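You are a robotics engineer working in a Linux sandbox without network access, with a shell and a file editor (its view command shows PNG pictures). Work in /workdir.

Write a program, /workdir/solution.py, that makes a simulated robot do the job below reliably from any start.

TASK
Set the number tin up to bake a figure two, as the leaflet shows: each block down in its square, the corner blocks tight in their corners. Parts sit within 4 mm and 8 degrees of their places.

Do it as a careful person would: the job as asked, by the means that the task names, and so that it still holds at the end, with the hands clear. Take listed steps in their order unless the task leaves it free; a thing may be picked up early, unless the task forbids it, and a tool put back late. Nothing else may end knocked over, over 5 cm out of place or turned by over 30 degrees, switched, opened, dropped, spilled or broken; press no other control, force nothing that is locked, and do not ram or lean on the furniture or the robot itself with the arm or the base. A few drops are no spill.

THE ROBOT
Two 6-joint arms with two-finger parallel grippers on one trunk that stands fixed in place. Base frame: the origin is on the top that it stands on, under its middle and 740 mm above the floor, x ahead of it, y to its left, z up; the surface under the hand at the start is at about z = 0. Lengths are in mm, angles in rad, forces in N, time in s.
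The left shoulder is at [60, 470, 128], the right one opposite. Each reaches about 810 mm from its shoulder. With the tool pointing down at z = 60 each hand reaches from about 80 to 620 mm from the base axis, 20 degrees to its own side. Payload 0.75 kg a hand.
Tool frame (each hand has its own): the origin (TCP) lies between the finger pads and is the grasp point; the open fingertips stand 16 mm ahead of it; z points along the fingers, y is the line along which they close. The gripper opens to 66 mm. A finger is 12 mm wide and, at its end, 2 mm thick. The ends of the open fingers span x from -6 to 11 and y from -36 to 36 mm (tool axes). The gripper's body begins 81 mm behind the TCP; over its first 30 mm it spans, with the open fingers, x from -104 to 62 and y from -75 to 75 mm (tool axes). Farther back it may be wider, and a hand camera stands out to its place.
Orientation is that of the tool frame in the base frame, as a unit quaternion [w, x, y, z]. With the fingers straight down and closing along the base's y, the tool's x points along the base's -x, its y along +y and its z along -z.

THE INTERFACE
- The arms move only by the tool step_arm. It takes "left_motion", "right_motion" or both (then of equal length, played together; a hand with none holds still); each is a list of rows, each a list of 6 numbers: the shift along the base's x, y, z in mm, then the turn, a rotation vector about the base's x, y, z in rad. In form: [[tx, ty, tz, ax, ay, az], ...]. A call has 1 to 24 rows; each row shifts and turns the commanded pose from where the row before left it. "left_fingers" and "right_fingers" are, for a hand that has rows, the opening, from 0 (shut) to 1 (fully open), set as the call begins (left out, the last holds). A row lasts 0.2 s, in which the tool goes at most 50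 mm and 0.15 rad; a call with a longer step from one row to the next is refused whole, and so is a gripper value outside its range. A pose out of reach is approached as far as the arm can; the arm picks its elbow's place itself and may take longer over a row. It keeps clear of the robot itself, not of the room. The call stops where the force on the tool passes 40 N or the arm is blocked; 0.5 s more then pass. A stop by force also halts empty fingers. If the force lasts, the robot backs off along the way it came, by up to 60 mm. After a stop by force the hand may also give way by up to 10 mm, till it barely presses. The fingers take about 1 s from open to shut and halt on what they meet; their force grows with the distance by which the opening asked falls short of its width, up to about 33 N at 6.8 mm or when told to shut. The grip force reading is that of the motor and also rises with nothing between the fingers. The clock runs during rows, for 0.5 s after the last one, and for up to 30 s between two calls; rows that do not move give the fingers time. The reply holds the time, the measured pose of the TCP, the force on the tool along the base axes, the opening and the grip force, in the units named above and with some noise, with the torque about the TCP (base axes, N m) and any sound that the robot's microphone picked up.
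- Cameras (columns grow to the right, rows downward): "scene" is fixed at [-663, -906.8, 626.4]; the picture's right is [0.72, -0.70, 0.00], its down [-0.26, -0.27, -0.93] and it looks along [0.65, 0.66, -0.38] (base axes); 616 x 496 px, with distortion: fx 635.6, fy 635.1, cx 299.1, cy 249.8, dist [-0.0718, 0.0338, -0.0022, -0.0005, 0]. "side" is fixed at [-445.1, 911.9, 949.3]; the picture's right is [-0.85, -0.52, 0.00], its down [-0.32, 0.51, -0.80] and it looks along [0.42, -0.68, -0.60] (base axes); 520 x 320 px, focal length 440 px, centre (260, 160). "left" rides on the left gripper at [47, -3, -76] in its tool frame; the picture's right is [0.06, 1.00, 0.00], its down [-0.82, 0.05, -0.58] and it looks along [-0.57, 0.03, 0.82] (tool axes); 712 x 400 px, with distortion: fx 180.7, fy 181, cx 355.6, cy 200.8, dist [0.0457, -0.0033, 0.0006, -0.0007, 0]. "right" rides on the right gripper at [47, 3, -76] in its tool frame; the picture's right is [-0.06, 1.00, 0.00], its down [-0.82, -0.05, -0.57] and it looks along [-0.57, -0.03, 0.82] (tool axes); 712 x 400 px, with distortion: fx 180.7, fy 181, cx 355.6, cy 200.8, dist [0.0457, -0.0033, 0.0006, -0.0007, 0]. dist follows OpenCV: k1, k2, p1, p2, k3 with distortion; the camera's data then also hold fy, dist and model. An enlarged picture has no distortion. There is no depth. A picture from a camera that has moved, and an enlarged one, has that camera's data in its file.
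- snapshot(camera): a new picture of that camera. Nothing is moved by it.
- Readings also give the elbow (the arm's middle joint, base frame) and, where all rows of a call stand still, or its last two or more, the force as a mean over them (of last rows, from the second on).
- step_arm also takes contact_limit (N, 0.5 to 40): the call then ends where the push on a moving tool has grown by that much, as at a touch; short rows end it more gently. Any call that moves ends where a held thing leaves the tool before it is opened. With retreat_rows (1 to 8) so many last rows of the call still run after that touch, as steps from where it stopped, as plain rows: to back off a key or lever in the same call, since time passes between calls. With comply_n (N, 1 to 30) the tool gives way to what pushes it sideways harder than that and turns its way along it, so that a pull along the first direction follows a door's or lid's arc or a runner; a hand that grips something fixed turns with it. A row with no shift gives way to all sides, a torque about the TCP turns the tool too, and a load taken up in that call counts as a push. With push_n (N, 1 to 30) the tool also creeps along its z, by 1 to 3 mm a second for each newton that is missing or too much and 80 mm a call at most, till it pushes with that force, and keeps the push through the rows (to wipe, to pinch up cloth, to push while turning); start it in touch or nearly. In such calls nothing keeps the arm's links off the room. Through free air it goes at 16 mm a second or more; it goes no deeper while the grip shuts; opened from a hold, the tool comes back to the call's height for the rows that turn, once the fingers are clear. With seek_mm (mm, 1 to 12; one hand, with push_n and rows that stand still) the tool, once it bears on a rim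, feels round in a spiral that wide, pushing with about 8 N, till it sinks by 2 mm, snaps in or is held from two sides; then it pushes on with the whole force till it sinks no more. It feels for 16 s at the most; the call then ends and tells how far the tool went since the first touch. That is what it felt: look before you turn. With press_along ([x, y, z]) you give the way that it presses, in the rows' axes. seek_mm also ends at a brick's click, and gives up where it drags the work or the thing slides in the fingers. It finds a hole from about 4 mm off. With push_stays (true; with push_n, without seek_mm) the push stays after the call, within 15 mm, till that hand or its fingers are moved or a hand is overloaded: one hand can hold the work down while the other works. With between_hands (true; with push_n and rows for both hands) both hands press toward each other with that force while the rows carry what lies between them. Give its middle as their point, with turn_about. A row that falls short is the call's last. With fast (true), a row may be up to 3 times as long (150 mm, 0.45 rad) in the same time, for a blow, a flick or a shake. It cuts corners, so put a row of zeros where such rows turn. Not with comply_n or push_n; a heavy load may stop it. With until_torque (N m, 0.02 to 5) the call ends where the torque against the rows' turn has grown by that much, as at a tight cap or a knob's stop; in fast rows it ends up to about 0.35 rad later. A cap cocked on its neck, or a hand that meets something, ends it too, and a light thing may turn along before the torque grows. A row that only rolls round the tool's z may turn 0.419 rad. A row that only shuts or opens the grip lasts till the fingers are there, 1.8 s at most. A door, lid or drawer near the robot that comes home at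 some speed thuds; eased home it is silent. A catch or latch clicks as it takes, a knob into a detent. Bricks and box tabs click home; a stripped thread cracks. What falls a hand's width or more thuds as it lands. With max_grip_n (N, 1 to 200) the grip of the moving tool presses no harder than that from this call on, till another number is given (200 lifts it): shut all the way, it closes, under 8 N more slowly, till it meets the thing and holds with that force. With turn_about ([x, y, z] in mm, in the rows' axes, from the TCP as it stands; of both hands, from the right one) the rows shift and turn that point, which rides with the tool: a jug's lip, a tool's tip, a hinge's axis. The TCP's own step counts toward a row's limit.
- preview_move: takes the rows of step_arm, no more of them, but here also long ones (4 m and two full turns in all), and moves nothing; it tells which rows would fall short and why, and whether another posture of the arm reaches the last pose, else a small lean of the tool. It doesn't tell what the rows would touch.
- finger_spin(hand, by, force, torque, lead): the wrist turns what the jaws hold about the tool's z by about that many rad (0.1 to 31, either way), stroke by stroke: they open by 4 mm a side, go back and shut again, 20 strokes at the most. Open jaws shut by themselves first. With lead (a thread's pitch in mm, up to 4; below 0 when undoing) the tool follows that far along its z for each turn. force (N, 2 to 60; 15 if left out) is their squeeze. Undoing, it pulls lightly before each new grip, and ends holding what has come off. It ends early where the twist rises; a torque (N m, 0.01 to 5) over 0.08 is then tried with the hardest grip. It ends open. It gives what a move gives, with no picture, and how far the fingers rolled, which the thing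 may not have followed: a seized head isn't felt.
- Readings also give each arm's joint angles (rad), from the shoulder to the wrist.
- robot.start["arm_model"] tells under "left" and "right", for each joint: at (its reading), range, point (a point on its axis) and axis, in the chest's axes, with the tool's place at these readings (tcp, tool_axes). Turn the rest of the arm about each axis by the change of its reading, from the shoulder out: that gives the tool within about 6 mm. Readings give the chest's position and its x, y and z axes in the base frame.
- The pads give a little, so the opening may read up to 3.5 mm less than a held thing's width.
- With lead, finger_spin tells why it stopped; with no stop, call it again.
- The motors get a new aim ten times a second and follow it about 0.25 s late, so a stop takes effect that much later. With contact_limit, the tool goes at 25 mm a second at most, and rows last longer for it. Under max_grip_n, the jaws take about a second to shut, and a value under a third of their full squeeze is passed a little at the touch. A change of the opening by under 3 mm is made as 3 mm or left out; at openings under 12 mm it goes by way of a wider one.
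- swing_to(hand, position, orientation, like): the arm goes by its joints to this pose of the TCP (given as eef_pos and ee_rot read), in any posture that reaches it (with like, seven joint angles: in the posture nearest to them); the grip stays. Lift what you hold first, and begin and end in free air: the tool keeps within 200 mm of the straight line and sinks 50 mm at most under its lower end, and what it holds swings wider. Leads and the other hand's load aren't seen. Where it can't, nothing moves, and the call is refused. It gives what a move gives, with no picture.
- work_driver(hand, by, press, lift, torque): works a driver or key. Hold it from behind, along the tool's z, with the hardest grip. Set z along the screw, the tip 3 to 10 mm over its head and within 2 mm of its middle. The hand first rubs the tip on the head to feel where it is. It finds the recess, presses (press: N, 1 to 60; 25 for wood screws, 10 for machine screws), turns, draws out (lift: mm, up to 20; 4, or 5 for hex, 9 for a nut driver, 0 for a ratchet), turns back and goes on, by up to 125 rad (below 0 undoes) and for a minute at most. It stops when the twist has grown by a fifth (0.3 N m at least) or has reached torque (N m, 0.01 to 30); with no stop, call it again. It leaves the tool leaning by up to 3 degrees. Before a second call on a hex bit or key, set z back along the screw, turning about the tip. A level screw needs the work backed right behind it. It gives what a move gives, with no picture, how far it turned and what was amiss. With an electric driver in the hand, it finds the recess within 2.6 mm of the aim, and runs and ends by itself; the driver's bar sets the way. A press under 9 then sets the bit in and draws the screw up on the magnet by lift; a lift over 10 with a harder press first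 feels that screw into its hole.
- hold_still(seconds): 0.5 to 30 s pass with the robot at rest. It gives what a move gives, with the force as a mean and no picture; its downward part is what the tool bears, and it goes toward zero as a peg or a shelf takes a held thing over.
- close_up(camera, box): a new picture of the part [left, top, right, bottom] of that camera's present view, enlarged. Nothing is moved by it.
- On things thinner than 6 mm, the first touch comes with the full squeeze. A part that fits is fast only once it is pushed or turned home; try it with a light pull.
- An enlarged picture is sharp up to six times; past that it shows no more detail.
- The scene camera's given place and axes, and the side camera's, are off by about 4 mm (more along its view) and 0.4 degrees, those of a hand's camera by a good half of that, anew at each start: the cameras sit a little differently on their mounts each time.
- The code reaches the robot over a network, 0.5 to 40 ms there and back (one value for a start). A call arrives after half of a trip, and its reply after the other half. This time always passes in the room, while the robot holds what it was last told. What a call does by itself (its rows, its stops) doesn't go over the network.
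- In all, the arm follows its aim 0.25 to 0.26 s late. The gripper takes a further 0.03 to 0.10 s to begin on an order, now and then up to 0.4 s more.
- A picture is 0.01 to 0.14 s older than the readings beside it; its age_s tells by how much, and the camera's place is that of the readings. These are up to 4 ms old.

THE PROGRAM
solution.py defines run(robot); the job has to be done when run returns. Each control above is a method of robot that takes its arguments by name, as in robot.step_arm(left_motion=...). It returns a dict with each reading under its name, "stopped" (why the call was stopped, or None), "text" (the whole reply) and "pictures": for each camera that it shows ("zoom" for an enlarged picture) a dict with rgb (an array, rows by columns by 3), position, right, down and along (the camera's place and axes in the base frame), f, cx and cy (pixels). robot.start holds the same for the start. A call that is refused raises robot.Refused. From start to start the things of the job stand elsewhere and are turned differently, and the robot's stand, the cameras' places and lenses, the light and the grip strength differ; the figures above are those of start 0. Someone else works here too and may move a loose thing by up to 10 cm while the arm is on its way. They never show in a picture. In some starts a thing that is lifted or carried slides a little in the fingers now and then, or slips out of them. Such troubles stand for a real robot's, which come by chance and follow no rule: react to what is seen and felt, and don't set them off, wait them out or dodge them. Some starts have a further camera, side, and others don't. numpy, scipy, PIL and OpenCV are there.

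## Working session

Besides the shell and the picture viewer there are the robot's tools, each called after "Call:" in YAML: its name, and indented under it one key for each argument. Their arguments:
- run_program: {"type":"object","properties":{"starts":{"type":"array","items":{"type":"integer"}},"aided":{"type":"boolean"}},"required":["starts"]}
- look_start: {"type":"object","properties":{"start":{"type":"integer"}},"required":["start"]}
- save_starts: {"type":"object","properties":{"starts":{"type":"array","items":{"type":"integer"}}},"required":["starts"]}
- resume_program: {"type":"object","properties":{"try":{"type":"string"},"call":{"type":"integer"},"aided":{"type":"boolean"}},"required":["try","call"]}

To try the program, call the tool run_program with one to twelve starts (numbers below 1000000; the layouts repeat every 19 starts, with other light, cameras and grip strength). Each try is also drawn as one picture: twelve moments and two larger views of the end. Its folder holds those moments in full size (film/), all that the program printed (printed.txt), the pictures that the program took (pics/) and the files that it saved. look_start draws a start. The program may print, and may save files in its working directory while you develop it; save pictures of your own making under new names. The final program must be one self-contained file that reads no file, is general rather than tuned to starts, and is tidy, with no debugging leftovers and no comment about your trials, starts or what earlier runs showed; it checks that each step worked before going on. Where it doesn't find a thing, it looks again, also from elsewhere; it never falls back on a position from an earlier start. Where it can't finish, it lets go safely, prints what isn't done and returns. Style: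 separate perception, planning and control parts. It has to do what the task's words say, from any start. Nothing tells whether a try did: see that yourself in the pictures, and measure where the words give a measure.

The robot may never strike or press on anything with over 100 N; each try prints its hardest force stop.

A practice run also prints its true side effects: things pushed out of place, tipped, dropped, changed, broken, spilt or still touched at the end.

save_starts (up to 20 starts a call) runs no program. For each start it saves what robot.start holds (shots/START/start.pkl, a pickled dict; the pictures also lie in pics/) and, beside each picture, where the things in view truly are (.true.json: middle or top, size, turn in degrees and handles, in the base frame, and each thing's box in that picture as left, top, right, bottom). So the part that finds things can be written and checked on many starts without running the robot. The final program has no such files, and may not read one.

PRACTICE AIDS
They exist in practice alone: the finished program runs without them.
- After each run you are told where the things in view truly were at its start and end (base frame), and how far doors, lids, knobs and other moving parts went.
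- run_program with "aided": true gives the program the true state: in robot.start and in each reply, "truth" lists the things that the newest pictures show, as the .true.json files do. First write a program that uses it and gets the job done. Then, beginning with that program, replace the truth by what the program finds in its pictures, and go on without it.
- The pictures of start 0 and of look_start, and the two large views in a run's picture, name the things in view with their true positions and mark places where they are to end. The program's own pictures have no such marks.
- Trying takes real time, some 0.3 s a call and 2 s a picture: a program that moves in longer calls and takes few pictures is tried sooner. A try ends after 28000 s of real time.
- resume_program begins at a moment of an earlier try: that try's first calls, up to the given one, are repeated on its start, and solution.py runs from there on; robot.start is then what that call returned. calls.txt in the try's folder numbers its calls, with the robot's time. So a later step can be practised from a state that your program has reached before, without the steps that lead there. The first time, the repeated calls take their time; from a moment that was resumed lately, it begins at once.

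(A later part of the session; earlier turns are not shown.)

```bash
cd /workdir/dev; ls -la; cat build.sh; wc -l p*.py z_dev.py; cat p0_base.py p1_shapes.py
```

```text
total 232
drwxr-xr-x 2 agent agent  4096 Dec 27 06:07 .
drwxr-xr-x 8 agent agent  4096 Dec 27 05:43 ..
-rwxr-xr-x 1 agent agent   378 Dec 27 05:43 build.sh
-rw-r--r-- 1 agent agent  2576 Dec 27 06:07 devlib.py
-rw-r--r-- 1 agent agent   243 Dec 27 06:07 ed.py
-rw-r--r-- 1 agent agent  1650 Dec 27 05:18 fit0.py
-rw-r--r-- 1 agent agent  3185 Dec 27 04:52 fit1.py
-rw-r--r-- 1 agent agent  5809 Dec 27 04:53 fit2.py
-rw-r--r-- 1 agent agent  1918 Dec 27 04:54 kin.py
-rw-r--r-- 1 agent agent  4608 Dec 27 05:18 old_p0_base.py
-rw-r--r-- 1 agent agent  5455 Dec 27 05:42 p0_base.py
-rw-r--r-- 1 agent agent  8721 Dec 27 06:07 p1_shapes.py
-rw-r--r-- 1 agent agent 13373 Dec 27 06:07 p2_see.py
-rw-r--r-- 1 agent agent 12319 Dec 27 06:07 p3_find.py
-rw-r--r-- 1 agent agent  8723 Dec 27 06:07 p4_plan.py
-rw-r--r-- 1 agent agent 11329 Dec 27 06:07 p4b_route.py
-rw-r--r-- 1 agent agent  6620 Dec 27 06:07 p5_control.py
-rw-r--r-- 1 agent agent  9739 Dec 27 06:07 p6_job.py
-rw-r--r-- 1 agent agent   503 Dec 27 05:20 t1.py
-rw-r--r-- 1 agent agent  1516 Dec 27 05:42 t10.py
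-rw-r--r-- 1 agent agent   600 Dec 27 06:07 t10b.py
-rw-r--r-- 1 agent agent   959 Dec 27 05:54 t11.py
-rw-r--r-- 1 agent agent  1594 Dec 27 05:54 t12.py
-rw-r--r-- 1 agent agent   352 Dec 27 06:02 t13.py
-rw-r--r-- 1 agent agent   699 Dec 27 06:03 t14.py
-rw-r--r-- 1 agent agent   473 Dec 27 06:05 t15.py
-rw-r--r-- 1 agent agent  2064 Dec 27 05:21 t2.py
-rw-r--r-- 1 agent agent   894 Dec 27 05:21 t3.py
-rw-r--r-- 1 agent agent   395 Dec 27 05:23 t4.py
-rw-r--r-- 1 agent agent   832 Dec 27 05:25 t5.py
-rw-r--r-- 1 agent agent  1704 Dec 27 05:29 t6.py
-rw-r--r-- 1 agent agent   386 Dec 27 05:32 t7.py
-rw-r--r-- 1 agent agent   825 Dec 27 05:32 t8.py
-rw-r--r-- 1 agent agent   763 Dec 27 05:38 t9.py
-rw-r--r-- 1 agent agent  2152 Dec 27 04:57 x1.py
-rw-r--r-- 1 agent agent   785 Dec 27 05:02 x2.py
-rw-r--r-- 1 agent agent  1361 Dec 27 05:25 x3.py
-rw-r--r-- 1 agent agent  2970 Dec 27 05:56 x4.py
-rw-r--r-- 1 agent agent  2712 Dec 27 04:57 x_ctl.py
-rw-r--r-- 1 agent agent  1657 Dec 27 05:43 z_dev.py
#!/bin/sh
# build.sh: development build;  build.sh final: without the development lines
cd /workdir/dev
P="p0_base.py p1_shapes.py p2_see.py p3_find.py p4_plan.py p4b_route.py p5_control.py p6_job.py"
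if [ "$1" = final ]; then cat $P | grep -v '#dev$' > ../solution.py; else cat $P ${1:-z_dev.py} > ../solution.py; fi
python -m py_compile ../solution.py && wc -l ../solution.py
  172 p0_base.py
  190 p1_shapes.py
  264 p2_see.py
  240 p3_find.py
  180 p4_plan.py
  239 p4b_route.py
  144 p5_control.py
  212 p6_job.py
   33 z_dev.py
 1674 total
"""Sets the number tin up for a figure two with two arms and their hand cameras.

Lengths are in mm and angles in rad. A pose is a 4 x 4 matrix. The parts of this file:
geometry, the things' shapes, perception, planning, control, and the job itself.
"""
from dataclasses import dataclass, field
from functools import cached_property, lru_cache

import cv2
import numpy as np
from scipy.ndimage import gaussian_filter1d
from scipy.spatial import ConvexHull
from scipy.spatial.transform import Rotation

# ======================================================================================
# Geometry
# ======================================================================================

X, Y, Z = np.eye(3)
DEG = np.pi / 180


def length(v):
    return np.linalg.norm(v, axis=-1)


def dot(a, b):
    return np.sum(a * b, -1)


def unit(v):
    return np.asarray(v, float) / np.maximum(length(v), 1e-12)[..., None]


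def turn(vector):
    """The rotation matrix of a rotation vector."""
    return Rotation.from_rotvec(vector).as_matrix()


def about(axis, angles):
    """The rotation about an axis by an angle, or a stack of them."""
    return turn(np.multiply.outer(angles, axis))


def turn_vector(matrix):
    return Rotation.from_matrix(matrix).as_rotvec()


def angle_between(a, b):
    return np.arccos(np.clip(dot(unit(a), unit(b)), -1, 1))


def turn_between(a, b):
    """The smallest rotation that takes direction a to direction b."""
    return turn(unit(np.cross(a, b) + 1e-9 * X) * angle_between(a, b))


def wrap(angle, period=2 * np.pi):
    return (angle + period / 2) % period - period / 2


def pose(position=(0, 0, 0), rotation=np.eye(3)):
    """One pose, or a stack of them if positions or rotations are stacked."""
    stack = np.broadcast_shapes(np.shape(position)[:-1], np.shape(rotation)[:-2])
    result = np.zeros(stack + (4, 4))
    result[..., :3, :3], result[..., :3, 3], result[..., 3, 3] = rotation, position, 1
    return result


def flat_pose(x, y, z, yaw):
    return pose((x, y, z), turn(Z * yaw))


def inverse(t):
    return np.linalg.inv(t)


def rotate(t, vectors):
    return np.asarray(vectors, float) @ np.swapaxes(t[..., :3, :3], -1, -2)


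def apply(t, points):
    """Points of a pose's frame in the outer frame; a stack of poses gives a stack of them."""
    return rotate(t, points) + (t[..., None, :3, 3] if np.ndim(points) > 1 else t[..., :3, 3])


def shifted(t, shift):
    return pose(t[..., :3, 3] + shift, t[..., :3, :3])


def turned(t, spin, pivot):
    """Pose t turned by a rotation vector about a point."""
    return pose(pivot - turn(spin) @ pivot, turn(spin)) @ t


def yaw_of(t):
    return float(np.arctan2(t[1, 0] - t[0, 1], t[0, 0] + t[1, 1]))


def tilt_of(t):
    return angle_between(t[..., :3, 2], Z)


def difference(a, b):
    """The shift and the turn (a rotation vector) that take pose a to pose b."""
    return b[:3, 3] - a[:3, 3], turn_vector(b[:3, :3] @ a[:3, :3].T)


def blend(a, b, share):
    shift, spin = difference(a, b)
    return pose(a[:3, 3] + share * shift, turn(share * spin) @ a[:3, :3])


def grid(*axes):
    return np.stack(np.meshgrid(*axes, indexing="ij"), -1).reshape(-1, len(axes)).astype(float)


def spaced(a, b, step, margin=0.0):
    """Points along the segment from a to b that keep a margin from its ends."""
    a, b = np.asarray(a, float), np.asarray(b, float)
    count = max(2, round((length(b - a) - 2 * margin) / step) + 1)
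    return a + np.linspace(margin, length(b - a) - margin, count)[:, None] * unit(b - a)


def compass(count):
    """Level unit vectors, evenly spread."""
    angles = np.arange(count) * 2 * np.pi / count
    return np.c_[np.cos(angles), np.sin(angles), np.zeros(count)]


class Solid:
    """The convex hull of some corners."""

    def __init__(self, corners):
        self.corners = np.asarray(corners, float)
        planes = np.unique(np.round(ConvexHull(self.corners).equations, 4) + 0.0, axis=0)
        self.normals, self.offsets = planes[:, :3], -planes[:, 3]

    @classmethod
    def prism(cls, outline, low, high):
        return cls([(p[0], p[1], z) for z in (low, high) for p in outline])

    @classmethod
    def box(cls, xs, ys, zs):
        return cls(grid(xs, ys, zs))

    def distance(self, points):
        """A lower bound of the points' distance from the solid, below 0 inside it."""
        return np.max(points @ self.normals.T - self.offsets, -1)

    def hides(self, eye, points, grow):
        """Whether the solid, grown on all sides, lies between the eye and each point."""
        rate = (points - eye) @ self.normals.T
        rate[np.abs(rate) < 1e-9] = 1e-9
        crossing = (self.offsets + grow - self.normals @ eye) / rate
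        enter = np.max(np.where(rate < 0, crossing, 0.0), -1)
        leave = np.min(np.where(rate > 0, crossing, 1.0), -1)
        return enter < leave

    def edges(self):
        """Each edge as its two ends and the normals of the two faces that meet in it."""
        on_face = np.abs(self.corners @ self.normals.T - self.offsets) < 0.1
        for i, j in zip(*np.triu_indices(len(self.corners), 1)):
            faces = self.normals[on_face[i] & on_face[j]]
            if len(faces) == 2:
                yield self.corners[i], self.corners[j], faces[0], faces[1]

    @cached_property
    def wire(self):
        """Points along all edges."""
        return np.unique(np.vstack([spaced(a, b, 12) for a, b, _, _ in self.edges()]), axis=0)


# ======================================================================================
# Shapes
# ======================================================================================

PITCH = 52.0            # of the tin's squares
TIN_FLOOR = 4.0         # heights above the table
TIN_RIB = 5.5
TIN_RIM = 50.0
BOARD_TOP = 8.0         # of the boards that the blocks come on
BLOCK_HALF = 25.5
BLOCK_FOOT = 6.4        # heights above a block's underside
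BLOCK_TOP = 46.0
KNOB_TOP = 66.0
KNOB_RADIUS = 7.5
FINGER_TIP = 16.0       # ahead of the TCP
FULL_OPENING = 66.0

# How a line of a shape shows in a picture.
EDGE = 0                # any change of colour
CURVE = 1               # the same, but only where it is the shape's outline
SHADE = 2               # dark inside and light outside
RIM = 3                 # the same, but only where it is the shape's outline
RIDGE = 4               # a thin light line


class Shape:
    """Solids that fill a thing, and points along the lines that it shows in a picture.

    Each line is (points, tangents, one face's normal, the other's, rounding radius, kind).
    """

    def __init__(self, solids, lines):
        self.solids = solids
        self.corners = np.vstack([solid.corners for solid in solids])
        self.middle = solids[0].corners.mean(0)
        self.points, self.tangents, self.first, self.second = (
            np.vstack([np.broadcast_to(line[i], line[0].shape) for line in lines])
            for i in range(4))
        self.radii, self.kinds = (
            np.concatenate([np.full(len(line[0]), line[i]) for line in lines]) for i in (4, 5))

    def facing(self, eyes):
        """Which line points show from each eye, and which of them are on the outline."""
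        first, second = (eyes @ normals.T > dot(normals, self.points)
                         for normals in (self.first, self.second))
        outline = first != second
        shows = first | second | (self.kinds == SHADE)
        return np.where(np.isin(self.kinds, (CURVE, RIM)), outline, shows), outline

    def lines_from(self, eye):
        """Points, tangents, outward directions, kinds and outline flags of what the eye sees."""
        shows, outline = self.facing(eye)
        middle = self.first + self.second
        axis = self.points - (self.radii / (1 + dot(self.first, self.second)))[:, None] * middle
        grazing = unit(np.cross(axis - eye, self.tangents))
        grazing *= np.sign(dot(grazing, middle))[:, None]
        outward = np.where(outline[:, None], grazing, unit(middle))
        points = axis + self.radii[:, None] * outward
        for solid in self.solids:
            shows &= (self.kinds == RIM) | ~solid.hides(eye, points, -0.4)
        return tuple(a[shows] for a in (points, self.tangents, outward, self.kinds, outline))


def lines_of(solid, step, margin, radius=0.0, wanted=lambda a, b: True):
    return [(spaced(a, b, step, min(margin, length(b - a) / 3)), unit(b - a), n, m, radius, EDGE)
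            for a, b, n, m in solid.edges() if wanted(a, b)]


class BlockShape(Shape):
    """A block on an inset foot with a knob on top. Its origin is its square's middle, below."""

    def __init__(self, name, tint, outline, foot, knob, turns):
        self.name, self.tint = name, tint
        self.knob = np.array([*knob, 0.0])
        self.symmetries = pose(rotation=about(Z, np.arange(turns) * 2 * np.pi / turns))
        self.body = Solid.prism(outline, BLOCK_FOOT, BLOCK_TOP)
        foot, ring = Solid.prism(foot, 0, BLOCK_FOOT), compass(16)
        head = Solid.prism(self.knob + KNOB_RADIUS * ring, 52, 64.5)
        neck = Solid.prism(self.knob + 5.75 * ring, BLOCK_TOP, KNOB_TOP)
        lines = lines_of(self.body, 3.3, 4, 0.35)
        lines += lines_of(foot, 5, 5, 0.35, lambda a, b: a[2] == b[2] == 0)
        around = np.cross(Z, ring)
        lines += [(self.knob + 6 * ring + KNOB_TOP * Z, around, Z, unit(ring + Z), 0, EDGE),
                  (self.knob + KNOB_RADIUS * ring + 64.5 * Z, around, unit(ring + Z), ring, 0, EDGE),
                  (self.knob + KNOB_RADIUS * ring + 52 * Z, around, -Z, ring, 0, CURVE),
                  (self.knob + 5.75 * ring + BLOCK_TOP * Z, around, ring, ring, 0, EDGE)]
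        lines += [(spaced(a, b, 3, 1.5), Z, n, m, KNOB_RADIUS, CURVE)
                  for a, b, n, m in head.edges() if a[2] != b[2]]
        super().__init__([self.body, foot, head, neck], lines)
        self.wire = np.vstack([self.body.wire, foot.wire, head.corners[::4]])
        self.inside = np.vstack([self.middle + 0.75 * (self.body.corners - self.middle),
                                 self.knob + 57 * Z])

    def nearest_twin(self, at, other):
        """Of the poses that look the same as this one, the nearest to another, and its angle to it."""
        twins = at @ self.symmetries
        angles = length(turn_vector(twins[:, :3, :3] @ other[:3, :3].T))
        return twins[np.argmin(angles)], angles.min()

    def resting_attitudes(self, count):
        """The rotations that set it on its foot and on each side, turned all round the upright."""
        spins = about(Z, np.arange(count) * 2 * np.pi / count)
        return [spins @ turn_between(down, -Z)
                for down in (-Z, *(n for n in self.body.normals if abs(n[2]) < 0.5))]


def square_shape():
    corners = grid((-1, 1), (-1, 1))
    return BlockShape("square", 1, BLOCK_HALF * corners, 24.0 * corners, (0, 0), 4)


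def corner_shape():
    """Half a square, with its right angle at (-x, -y)."""
    corners = np.array([(-1, -1), (1, -1), (-1, 1)])
    foot = [(-24, -24), (21.9, -24), (-24, 21.9)]
    return BlockShape("corner", -1, BLOCK_HALF * corners, foot, (-10.45, -10.45), 1)


def tin_shape():
    """The tin's x runs from the figure's foot to its head; its origin is on the table."""
    half = np.array([2.5, 1.5, 0]) * PITCH
    solids, lines = [], []
    for out in compass(4).round():
        along = np.cross(Z, out)
        middle, side = out * half, along * half
        solids.append(Solid([middle + a * out + b * (side + 4 * along) + c * Z
                             for a, b, c in grid((0, 4), (-1, 1), (0, TIN_RIM))]))
        wall = spaced(middle - side, middle + side, 4, 5)
        lines += [(wall - 0.55 * out + (TIN_FLOOR + 0.2) * Z, along, -out, -out, 0, SHADE),
                  (wall + 5.05 * out + TIN_RIM * Z, along, out, Z, 2, RIM)]
    for across, along, count in ((X, Y, 5), (Y, X, 3)):
        for i in range(1, count):
            middle = (i - count / 2) * PITCH * across + TIN_RIB * Z
            rib = spaced(middle - along * half, middle + along * half, 4, 4)
            lines.append((rib, along, Z, Z, 0, RIDGE))
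    return Shape(solids, lines)


def leaflet_shape():
    """A sheet that leans back, toward +x, on a prop; its origin is the middle of its foot."""
    stand = Solid([(x, y, z) for y in (-210, 210) for x, z in ((0, 0), (134, 265), (193, 0))])
    return Shape([stand], lines_of(stand, 10, 10, 0, lambda a, b: max(a[0], b[0]) < 150))


@lru_cache
def fingers_shape(opening):
    """Both fingers in the tool's frame. Sections are x from, x to, y from, y to and z."""
    taper = ((-2, 8.5, 0, 1.5, FINGER_TIP), (-22, 20, 5, 23, -37))
    belly = ((-22, 21, 5, 23, -37), (-25, 26, 5, 24, -43), (-25, 26, 5, 24, -50),
             (-20, 20, 5, 28, -76))
    outline = (((8.4, 1.1, FINGER_TIP), (11.9, 11.9, -4), X),
               ((8.4, 0.1, FINGER_TIP), (-1.6, 0.1, FINGER_TIP), -Y),
               ((-1.6, 0.1, FINGER_TIP), (-8.8, 2.1, -4), -Y))
    solids, lines, out = [], [], Y * opening / 2
    for side in ((1, 1, 1), (1, -1, 1)):
        solids += [Solid([(out + (x, y, s[4])) * side for s in part for x in s[:2] for y in s[2:4]])
                   for part in (taper, belly)]
        for a, b, normal in outline:
            a, b, normal = (out + a) * side, (out + b) * side, normal * side
            lines.append((spaced(a, b, 1.5, 2), unit(b - a), normal, normal, 0, SHADE))
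    return Shape(solids, lines)


SQUARE, CORNER = square_shape(), corner_shape()
TIN, LEAFLET = tin_shape(), leaflet_shape()


@dataclass(eq=False)
class Thing:
    shape: Shape
    pose: np.ndarray

    @property
    def middle(self):
        return apply(self.pose, self.shape.middle)

    @property
    def lowest(self):
        return apply(self.pose, self.shape.corners)[:, 2].min()

    def distance(self, points):
        local = apply(inverse(self.pose), points)
        return np.min([solid.distance(local) for solid in self.shape.solids], 0)

    def hides(self, eye, points, grow):
        back = inverse(self.pose)
        eye, points = apply(back, eye), apply(back, points)
        return np.any([solid.hides(eye, points, grow) for solid in self.shape.solids], 0)
```

```bash
cd /workdir/dev; cat p2_see.py
```

```text
# ======================================================================================
# Perception
# ======================================================================================

TINT_LIMIT = 0.06       # a block's colour begins here
SOFT_EDGE = 1.7         # by how many mm the shading may shift a rounded edge within the outline
DIRECTIONS = 8          # of the edges that a search tells apart


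def sample(image, pixels):
    """The image's values at fractional pixels, which come in an array of rows."""
    pixels = pixels.astype(np.float32)
    return cv2.remap(image, pixels[..., 0], pixels[..., 1], cv2.INTER_LINEAR,
                     borderMode=cv2.BORDER_REPLICATE)


class Bias:
    """By how much a hand is really off what its motors tell.

    sag turns it and rise lifts it in the base frame; offset shifts its fingers before its camera.
    """

    def __init__(self):
        self.sag, self.rise, self.offset = np.eye(3), 0.0, np.zeros(3)

    def true(self, reading):
        """Where the fingers are at a reading of the tool's pose."""
        return pose(reading[..., :3, 3] + self.rise * Z,
                    self.sag @ reading[..., :3, :3]) @ pose(self.offset)

    def as_read(self, tool):
        tool = tool @ pose(-self.offset)
        return pose(tool[..., :3, 3] - self.rise * Z, self.sag.T @ tool[..., :3, :3])

    def level(self, reading, seen):
        """Takes up that a thing seen at this pose stands level on the table; returns its pose."""
        before_hand = inverse(self.true(reading)) @ seen
        self.sag = turn_between(seen[:3, 2], Z) @ self.sag
        self.rise -= (self.true(reading) @ before_hand)[2, 3]
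        return self.true(reading) @ before_hand


class View:
    """A picture of a hand's camera, with where the hand and its fingers were."""

    def __init__(self, picture, reading, opening, bias, white=None):
        axes = np.c_[picture["right"], picture["down"], picture["along"]]
        camera = pose(picture["position"], Rotation.from_matrix(axes).as_matrix())
        self.mount = inverse(reading) @ camera
        self.reading, self.opening, self.bias = reading, opening, bias
        self.focal = np.array([picture["f"], picture.get("fy", picture["f"])])
        self.centre = np.array([picture["cx"], picture["cy"]])
        self.distortion = picture.get("dist")
        self.rgb = np.asarray(picture["rgb"], np.float32)
        self.size = np.array(self.rgb.shape[1::-1])
        self.white = self.find_white() if white is None else white
        self.locate()

    def locate(self):
        """Places tool and camera by what is now known of the hand's bias."""
        self.tool = self.bias.true(self.reading)
        self.camera = self.tool @ pose(-self.bias.offset) @ self.mount
        self.eye = self.camera[:3, 3]
        self.fingers = Thing(fingers_shape(round(self.opening)), self.tool)
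        self.free = ~self.cover([self.fingers], round(self.focal[0] / 60))

    def find_white(self):
        """The colour that grey things have in this picture."""
        colours = self.rgb[::3, ::3].reshape(-1, 3) + 1
        light = colours.mean(1)
        plain = (np.ptp(colours, axis=1) < 0.25 * light) & (light > 60) & (light < 240)
        return np.median(colours[plain] / light[plain, None], 0) if plain.any() else np.ones(3)

    @cached_property
    def tint(self):
        """Above 0 where the picture is pink, below 0 where it is teal."""
        red, green, _ = cv2.split(cv2.GaussianBlur(self.rgb / self.white, (0, 0), 0.8))
        return ((red - green) / (red + green + 30)).astype(np.float32)

    @cached_property
    def edge_distances(self):
        """For each direction, how many pixels away the nearest edge of that direction is."""
        smooth = cv2.GaussianBlur(self.rgb, (0, 0), 1.0)
        across, down = cv2.Sobel(smooth, -1, 1, 0), cv2.Sobel(smooth, -1, 0, 1)
        edges = cv2.Canny(across.astype(np.int16), down.astype(np.int16), 10, 22, L2gradient=True)
        slope = np.arctan2(2 * dot(across, down), dot(across, across) - dot(down, down)) / 2
        step = np.pi / DIRECTIONS
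        return np.array([cv2.distanceTransform(
            np.uint8((edges == 0) | (np.abs(wrap(slope + np.pi / 2 - i * step, np.pi)) > step)),
            cv2.DIST_L2, 3) for i in range(DIRECTIONS)])

    def project(self, points):
        local = (points - self.eye) @ self.camera[:3, :3]
        flat = local[..., :2] / np.maximum(local[..., 2:], 1e-3)
        if self.distortion is not None:
            k1, k2, p1, p2, _ = self.distortion
            x, y = flat[..., 0], flat[..., 1]
            r = np.minimum(x * x + y * y, 6.5)
            gain = 1 + k1 * r + k2 * r * r
            flat = np.stack([x * gain + 2 * p1 * x * y + p2 * (r + 2 * x * x),
                             y * gain + 2 * p2 * x * y + p1 * (r + 2 * y * y)], -1)
        return flat * self.focal + self.centre

    def scale(self, point):
        """Pixels to the mm at a point."""
        return self.focal[0] / max((point - self.eye) @ self.camera[:3, 2], 30.0)

    def frames(self, pixels, margin=3):
        return np.all((pixels >= margin) & (pixels < self.size - 1 - margin), -1)

    def cells(self, pixels):
        """The rows and columns to look pixels up with."""
        whole = np.clip(pixels + 0.5, 0, self.size - 1).astype(int)
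        return whole[..., 1], whole[..., 0]

    def sees(self, points, obstacles=()):
        seen = self.frames(self.project(points))
        for thing in (self.fingers, *obstacles):
            if seen.any():
                seen[seen] = ~thing.hides(self.eye, points[seen], 1.0 if thing is self.fingers else 0.3)
        return seen

    def cover(self, things, grow=0):
        """The pixels that these things take up, with a margin of so many more."""
        mask = np.zeros(self.size[::-1], np.uint8)
        for thing in things:
            for solid in thing.shape.solids:
                points = apply(thing.pose, solid.wire)
                points = points[(points - self.eye) @ self.camera[:3, 2] > 5]
                if len(points) > 2:
                    pixels = np.clip(self.project(points), -20000, 20000).round().astype(np.int32)
                    cv2.fillConvexPoly(mask, cv2.convexHull(pixels), 1)
        return cv2.dilate(mask, np.ones((2 * grow + 1,) * 2, np.uint8)) > 0


@dataclass
class Fit:
    """A thing's pose as a picture shows it."""
    pose: np.ndarray
    hits: int           # line points that lie on a line of the picture
    support: float      # their share of those that should show


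@dataclass
class Matches:
    """Points on a shape's lines, and where across those lines a picture has them."""
    points: np.ndarray
    across: np.ndarray      # directions in the picture
    gaps: np.ndarray        # pixels along those
    found: np.ndarray
    weights: np.ndarray     # less on lines that are seen end on
    reach: np.ndarray       # pixels that were searched


def match_lines(view, shape, at, obstacles, reach):
    """Looks across each line of a shape at this pose, reach mm far, for its picture."""
    lines = shape.lines_from(apply(inverse(at), view.eye))
    points = apply(at, lines[0])
    seen = view.frames(view.project(points)) if obstacles is None else view.sees(points, obstacles)
    if not seen.any():
        return None
    points, (_, tangents, outward, kinds, outline) = points[seen], (a[seen] for a in lines)
    pixels, scale = view.project(points), view.scale(points.mean(0))
    run = (view.project(points + 0.3 * rotate(at, tangents)) - pixels) / 0.3
    along = unit(run)
    across = along[:, ::-1] * (-1, 1)
    inward = dot(view.project(points + 0.3 * rotate(at, outward)) - pixels, across) < 0
    across[inward] *= -1

    soft = (kinds == EDGE) & ~outline
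    reach = np.maximum(2.0, scale * np.where(soft, max(reach, SOFT_EDGE), reach))
    step = 0.5 if reach.max() < 7 else 1.0
    offsets = np.arange(-np.ceil(reach.max() + 4), np.ceil(reach.max() + 4) + 0.1, step)
    track = pixels[:, None] + across[:, None] * offsets[:, None]
    colours = np.mean([sample(view.rgb, track + side * along[:, None]) for side in (-1, 0, 1)], 0)
    slopes = gaussian_filter1d(colours, 0.9 / step, 1, order=1) / step
    response = np.where(np.isin(kinds, (SHADE, RIM))[:, None], slopes.mean(2), length(slopes) / 1.5)
    ridges, width = kinds == RIDGE, max(1.1, 0.6 * scale) / step
    response[ridges] = -gaussian_filter1d(colours[ridges].mean(2), width, 1, order=2) * width ** 2
    found = response > 1.5
    if isinstance(shape, BlockShape):
        tints = shape.tint * sample(view.tint, track)
        fading = -gaussian_filter1d(np.clip(tints, 0, 2.5 * TINT_LIMIT), 1.2 / step, 1, order=1) / step
        response = np.sqrt(response) + 100 * (outline & (reach > 3))[:, None] * np.maximum(fading, 0)
        found &= np.roll(tints, round(2 / step), 1) > TINT_LIMIT / 2
    found &= (response >= np.roll(response, 1, 1)) & (response >= np.roll(response, -1, 1))
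    distance = offsets / reach[:, None]
    worth = np.where(found & (np.abs(distance) <= 1), response, 0)
    rows, best = np.arange(len(points)), np.argmax(worth * np.exp(-0.5 * distance ** 2), 1)
    before, peak, after = (response[rows, best + i] for i in (-1, 0, 1))
    between = np.clip(0.5 * (before - after) / np.minimum(before - 2 * peak + after, -1e-6), -1, 1)
    return Matches(points, across, offsets[best] + step * between, worth[rows, best] > 0,
                   np.clip(length(run) / scale, 0.2, 1), reach)


def fit_shape(view, shape, guess, obstacles, reach, leeway):
    """Moves a shape from a guessed pose till its lines lie on those of the picture.

    reach (mm) is how far the lines are first looked for. leeway tells how far the guess may
    be off: in mm along, and in rad about, the base's three axes. With obstacles None, not
    even the fingers count as hiding anything.
    """
    at, stiffness = guess, np.diag(1 / np.asarray(leeway, float) ** 2)
    middle = shape.points.mean(0)
    for stage in (*(reach * 0.6 ** np.arange(np.log(1.2 / reach) / np.log(0.6))), 1.0, 0.8):
        lines, pivot = match_lines(view, shape, at, obstacles, stage), apply(at, middle)
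        if lines is None:
            return Fit(at, 0, 0.0)
        pixels, slack = view.project(lines.points), lines.reach / 4
        pull = np.stack([dot(view.project(lines.points + 0.1 * axis) - pixels, lines.across)
                         for axis in np.eye(3)], -1) / 0.1
        rows = np.c_[pull, np.cross(lines.points - pivot, pull)]
        moved = np.r_[pivot - apply(guess, middle), difference(guess, at)[1]]
        misses = lines.gaps / 2
        for _ in range(6):
            weights = lines.found * lines.weights / (slack ** 2 + misses ** 2) / 2
            change = np.linalg.solve(rows.T @ (rows * weights[:, None]) + stiffness,
                                     rows.T @ (weights * lines.gaps) - stiffness @ moved)
            misses = lines.gaps - rows @ change
        at = shifted(turned(at, change[3:], pivot), change[:3])
    hits = lines.weights @ (lines.found & (np.abs(misses) < 2 * slack))
    return Fit(at, round(hits), hits / lines.weights.sum())


def line_scores(view, shape, poses, blocked, tolerance, every=4):
    """For each pose, how many line points have an edge of the picture near, and how many show."""
    points, tangents = shape.points[::every], shape.tangents[::every]
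    near, showing = np.zeros((2, len(poses)))
    for i in range(0, len(poses), 2000):
        some = poses[i:i + 2000]
        eyes = np.einsum("nji,nj->ni", some[:, :3, :3], view.eye - some[:, :3, 3])
        pixels = view.project(apply(some, points))
        run = view.project(apply(some, points + tangents)) - pixels
        direction = np.round(np.arctan2(run[..., 1], run[..., 0]) * DIRECTIONS / np.pi).astype(int)
        cells = view.cells(pixels)
        shows = shape.facing(eyes)[0][:, ::every] & view.frames(pixels) & ~blocked[cells]
        limit = max(2.0, tolerance * view.scale(some[:, :3, 3].mean(0)))
        distance = view.edge_distances[(direction % DIRECTIONS, *cells)]
        near[i:i + 2000] = np.sum(shows * np.maximum(1 - distance / limit, 0), 1)
        showing[i:i + 2000] = shows.sum(1)
    return near, showing


def best_apart(poses, scores, points, count, apart):
    """The best poses, of which no two put all the points within so many mm of each other."""
    order = np.argsort(-scores)[:4000]
    placed, chosen = apply(poses[order], points), []
    while len(order) and len(chosen) < count:
        chosen.append(poses[order[0]])
        far = length(placed - placed[0]).max(1) > apart
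        order, placed = order[far], placed[far]
    return chosen


def find_flat(view, shape, places, yaws, obstacles, tolerance, leeway):
    """Searches for a thing that stands level on the table at one of these places."""
    spots = np.c_[places, np.zeros(len(places))]
    poses = pose(spots[:, None], about(Z, yaws)[None]).reshape(-1, 4, 4)
    near, showing = line_scores(view, shape, poses, ~view.free | view.cover(obstacles),
                                tolerance, len(shape.points) // 100)
    guesses = best_apart(poses, near / (showing + 20), shape.corners, 8, 2 * tolerance)
    fits = [fit_shape(view, shape, guess, obstacles, 2 * tolerance, leeway) for guess in guesses]
    return max(fits, key=lambda fit: fit.hits * fit.support)
```

```bash
cd /workdir/dev; cat p3_find.py
```

```text
def find_fingers(views):
    """How far the fingers lie from where the views have them, in the tool's frame."""
    fits = [fit_shape(view, view.fingers.shape, view.tool, None, 7, (4, 4, 4, 1e-4, 1e-4, 1e-4))
            for view in views]
    offsets = [apply(inverse(view.tool), fit.pose[:3, 3])
               for view, fit in zip(views, fits) if fit.support > 0.75]
    return np.median(offsets, 0) if offsets else np.zeros(3)


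def find_tin(view, obstacles):
    """Searches all that the picture shows of the table for the tin."""
    places = grid(np.arange(80, 520, 8), np.arange(-300, 300, 8))
    places = places[view.sees(np.c_[places, np.zeros(len(places))])]
    if not len(places):
        return None
    fit = find_flat(view, TIN, places, np.arange(-40, 41, 4) * DEG, obstacles, 8,
                    (30, 30, 10, 0.1, 0.1, 0.1))
    return fit if fit.support > 0.55 and fit.hits > 150 and tilt_of(fit.pose) < 12 * DEG else None


def find_tin_again(view, last, obstacles, far):
    """Finds the tin within a few mm of its last pose or, if far, within half a square."""
    if far:
        steps = np.arange(-24, 25, 4)
        fit = find_flat(view, TIN, last[:2, 3] + grid(steps, steps),
                        yaw_of(last) + np.arange(-8, 9, 2) * DEG, obstacles, 4,
                        (10, 10, 5, 0.04, 0.04, 0.05))
    else:
        fit = fit_shape(view, TIN, last, obstacles, 3.5, (2, 2, 1, 0.005, 0.005, 0.015))
    print(f"      tin far={far} hits {fit.hits} support {fit.support:.2f} moved {(fit.pose[:3, 3] - last[:3, 3]).round(1)} {(difference(last, fit.pose)[1] / DEG).round(1)}")  #dev
    return fit if fit.support > 0.55 and fit.hits > 35 else None


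def find_leaflet(view, tin):
    """Searches beyond the head end of the tin for the leaflet."""
    places = tin.pose[:2, 3] + grid(np.arange(130, 330, 10), np.arange(-200, 201, 10))
    fit = find_flat(view, LEAFLET, places, np.arange(-30, 31, 3) * DEG, [tin], 10,
                    (20, 20, 3, 0.01, 0.01, 0.1))
    return fit if fit.support > 0.45 and fit.hits > 30 else None


@lru_cache
def search_attitudes(shape):
    """Rotations of a block, from likely to unlikely: resting, leaning, and all of them."""
    def spun(downs, count):
        spins = about(Z, np.arange(count) * 2 * np.pi / count)
        return [spins @ turn_between(down, -Z) for down in downs]

    def without_twins(attitudes):
        likeness = [np.einsum("nij,ij->n", attitudes, twin[:3, :3] @ turn([0.1, 0.2, 0.3]))
                    for twin in shape.symmetries]
        return attitudes[np.argmax(likeness, 0) == 0]

    heights, angles = np.linspace(-0.99, 0.99, 90), 2.4 * np.arange(90)
    sphere = np.c_[np.sqrt(1 - heights ** 2)[:, None] * np.c_[np.cos(angles), np.sin(angles)], heights]
    kinds = shape.resting_attitudes(36), spun(0.27 * compass(6) - Z, 28), spun(sphere, 20)
    return [without_twins(np.vstack(kind)) for kind in kinds]


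class BlockSearch:
    """Finds the blocks of one shape in one picture, one after the other."""

    def __init__(self, view, shape, obstacles):
        self.view, self.shape, self.obstacles = view, shape, list(obstacles)
        self.coloured = shape.tint * view.tint > TINT_LIMIT

    def cover(self, *shapes, grow=0):
        return self.view.cover([thing for thing in self.obstacles if thing.shape in shapes], grow)

    def all(self, level, thorough):
        """The blocks, other than the obstacles, that rest at about this height."""
        view, found = self.view, []
        spots = grid(*(np.arange(-450, 450, 3) + middle for middle in view.eye[:2]), [level + 22])
        spots = spots[(spots[:, 0] > -80) & (spots[:, 0] < 700) & (np.abs(spots[:, 1]) < 650)]
        spots = spots[view.frames(view.project(spots))]
        spots = spots[self.coloured[view.cells(view.project(spots))]]
        spots = spots[view.sees(spots, [thing for thing in self.obstacles if thing.shape is LEAFLET])]
        while len(spots):
            left = np.uint8(self.coloured & view.free & ~self.cover(SQUARE, CORNER, grow=2))
            depth = cv2.distanceTransform(left, cv2.DIST_L2, 3)[view.cells(view.project(spots))]
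            depth /= view.focal[0] / ((spots - view.eye) @ view.camera[:3, 2])
            if depth.max() < 7:
                break
            apart = length(spots - spots[np.argmax(depth)])
            fit = self.best_at(spots[(apart < 36) & (depth > 3)], level, thorough)
            if fit is not None:
                found.append(Thing(self.shape, fit.pose))
                self.obstacles.append(found[-1])
            spots = spots[apart > (6 if fit else 25)]
        return found

    def best_at(self, spots, level, thorough):
        best, most = None, 0.55
        for attitudes in search_attitudes(self.shape)[:3 if thorough else 2]:
            if most < 0.8:
                for fit in self.fits_at(spots[::1 + len(attitudes) // 400], level, attitudes):
                    worth = self.worth(fit)
                    if worth > most:
                        best, most = fit, worth
        return best

    def fits_at(self, spots, level, attitudes):
        """Fits from the likeliest poses that have the block's middle on the rays to these spots."""
        view, shape = self.view, self.shape
        heights = level - np.min(attitudes[:, 2] @ (shape.corners - shape.middle).T, 1)
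        shares = (heights - view.eye[2]) / (spots[0, 2] - view.eye[2])
        middles = view.eye + shares[:, None, None] * (spots - view.eye)
        poses = pose(middles - (attitudes @ shape.middle)[:, None], attitudes[:, None]).reshape(-1, 4, 4)
        blocked = ~view.free | self.cover(SQUARE, CORNER)
        allowed = self.coloured | blocked | self.cover(TIN)
        pixels = view.project(apply(poses, shape.inside))
        poses = poses[np.sum(view.frames(pixels) & ~allowed[view.cells(pixels)], 1) <= 1]
        if not len(poses):
            return []
        near, showing = line_scores(view, shape, poses, blocked, 4.5, 3)
        guesses = best_apart(poses, near / (showing + 8), shape.inside, 12, 7)
        return [self.refit(guess, 5, 0.2) for guess in guesses]

    def refit(self, guess, reach, turn_leeway):
        return fit_shape(self.view, self.shape, guess, self.obstacles, reach,
                         [2 * reach, 2 * reach, 5] + [turn_leeway] * 3)

    def worth(self, fit):
        """Near 1 for a fit whose lines are all there and that is coloured all over."""
        thing, view = Thing(self.shape, fit.pose), self.view
        pixels = np.argwhere(view.cover([thing])[::4, ::4] & view.free[::4, ::4])[:, ::-1] * 4
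        if len(pixels) < 10 or thing.lowest < -15:
            return 0.0
        grey = pixels[~self.coloured[pixels[:, 1], pixels[:, 0]]]
        rays = np.c_[(grey - view.centre) / view.focal, np.ones(len(grey))] @ view.camera[:3, :3].T
        depth = (thing.middle - view.eye) @ view.camera[:3, 2]
        bare = view.sees(view.eye + depth * rays, self.obstacles).sum() / len(pixels)
        inside = apply(fit.pose, self.shape.inside)
        sunk = max([0] + [-other.distance(inside).min() for other in self.obstacles])
        return 1.08 * fit.support * fit.hits / (fit.hits + 12) - 3 * max(bare - 0.04, 0) - 0.05 * sunk


class Scene:
    """What is known of the things on the table."""

    def __init__(self, fixtures):
        self.fixtures, self.tin, self.leaflet = fixtures, None, None
        self.blocks = []        # all that are known and not in a hand
        self.placed = {}        # those of them that were seen to sit in a place, by place

    def things(self, without=None):
        return [thing for thing in (self.tin, self.leaflet, *self.blocks)
                if thing is not None and thing is not without]

    def obstacles(self, without=None):
        return self.fixtures + self.things(without)

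    def loose(self, shape=None):
        return [block for block in self.blocks
                if block not in self.placed.values() and shape in (None, block.shape)]

    def in_tin(self, at):
        """A pose in the tin's frame."""
        return inverse(self.tin.pose) @ at

    def holds(self, point):
        """Whether a point lies over the tin's floor."""
        return np.all(np.abs(apply(inverse(self.tin.pose), point)[:2]) < (2.5 * PITCH, 1.5 * PITCH))

    def take_tin(self, view, fit):
        """Levels the hand by the tin, and moves what is in and by the tin along with it."""
        seen = view.bias.level(view.reading, fit.pose)
        view.locate()
        if self.tin is not None:
            along = [block for block in self.blocks if self.holds(block.middle)]
            if self.leaflet is not None and length(seen[:3, 3] - self.tin.pose[:3, 3]) < 35:
                along.append(self.leaflet)
            for thing in along:
                thing.pose = seen @ self.in_tin(thing.pose)
        self.tin = Thing(TIN, seen)

    def see_tin(self, view, far=True, held=()):
        """Looks for the tin about where it was; returns the fit, or None."""
        fit = find_tin_again(view, self.tin.pose, [*self.blocks, *held], far)
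        if fit is not None:
            self.take_tin(view, fit)
        return fit

    def shown_share(self, view, block):
        """How much of a block the picture should show."""
        points = block.shape.lines_from(apply(inverse(block.pose), view.eye))[0]
        return view.sees(apply(block.pose, points[::3]), self.things(block)).mean()

    def see_block(self, view, block, reach=6.0):
        """Whether the picture shows a block about where it was; its pose is brought up to date."""
        search = BlockSearch(view, block.shape, self.things(block))
        fit = search.refit(block.pose, reach, 0.025 * reach)
        worth = search.worth(fit)
        print(f"      {block.shape.name} at {block.middle.round(0)} worth {worth:.2f} hits {fit.hits} moved {(fit.pose[:3, 3] - block.pose[:3, 3]).round(1)} {(difference(block.pose, fit.pose)[1] / DEG).round(1)}")  #dev
        if worth > 0.62:
            block.pose = fit.pose
        return worth > 0.62

    def see_blocks(self, view, thorough=False):
        """Brings the loose blocks in a picture up to date, and adds new ones."""
        unseen = []
        for block in self.loose():
            shown = self.shown_share(view, block)
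            if shown < 0.4 or not self.see_block(view, block):
                unseen.append((block, shown))
        self.blocks = [block for block in self.blocks if block not in dict(unseen)]
        found = []
        for shape in (SQUARE, CORNER):
            found += BlockSearch(view, shape, self.things() + found).all(5.0, thorough)
        for block, shown in unseen:
            same = [new for new in found if new.shape is block.shape
                    and length(new.middle - block.middle) < 30]
            if same:
                block.pose = block.shape.nearest_twin(same[0].pose, block.pose)[0]
                found.remove(same[0])
            if same or shown < 0.75:
                self.blocks.append(block)
            print(f"      unseen {block.shape.name} {block.middle.round(0)} shown {shown:.2f} again {bool(same)}") if shown >= 0.4 else None  #dev
        for new in found:  #dev
            print(f"      new {new.shape.name} {new.middle.round(0)} tilt {tilt_of(new.pose) / DEG:.0f}")  #dev
        self.blocks += found

    def see_held(self, view, load, reach=5.0):
        """Whether the picture shows the load, a block in the tool's frame, which is brought up to date."""
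        search = BlockSearch(view, load.shape, self.things())
        fit = search.refit(view.tool @ load.pose, reach, 0.025 * reach)
        worth = search.worth(fit)
        if worth < 0.55:
            pad = view.tool[:3, 3]
            guesses = [turned(view.tool @ load.pose, spin, pad) for spin in
                       rotate(view.tool, grid([0], np.arange(-90, 91, 10), (-10, 0, 10)) * DEG)]
            fit = max((search.refit(guess, 6, 0.15) for guess in guesses), key=search.worth)
            worth = search.worth(fit)
        moved = difference(load.pose, inverse(view.tool) @ fit.pose)  #dev
        print(f"      held worth {worth:.2f} hits {fit.hits} moved {moved[0].round(1)} {(moved[1] / DEG).round(1)}")  #dev
        if worth > 0.5:
            load.pose = inverse(view.tool) @ fit.pose
        return worth > 0.5
```

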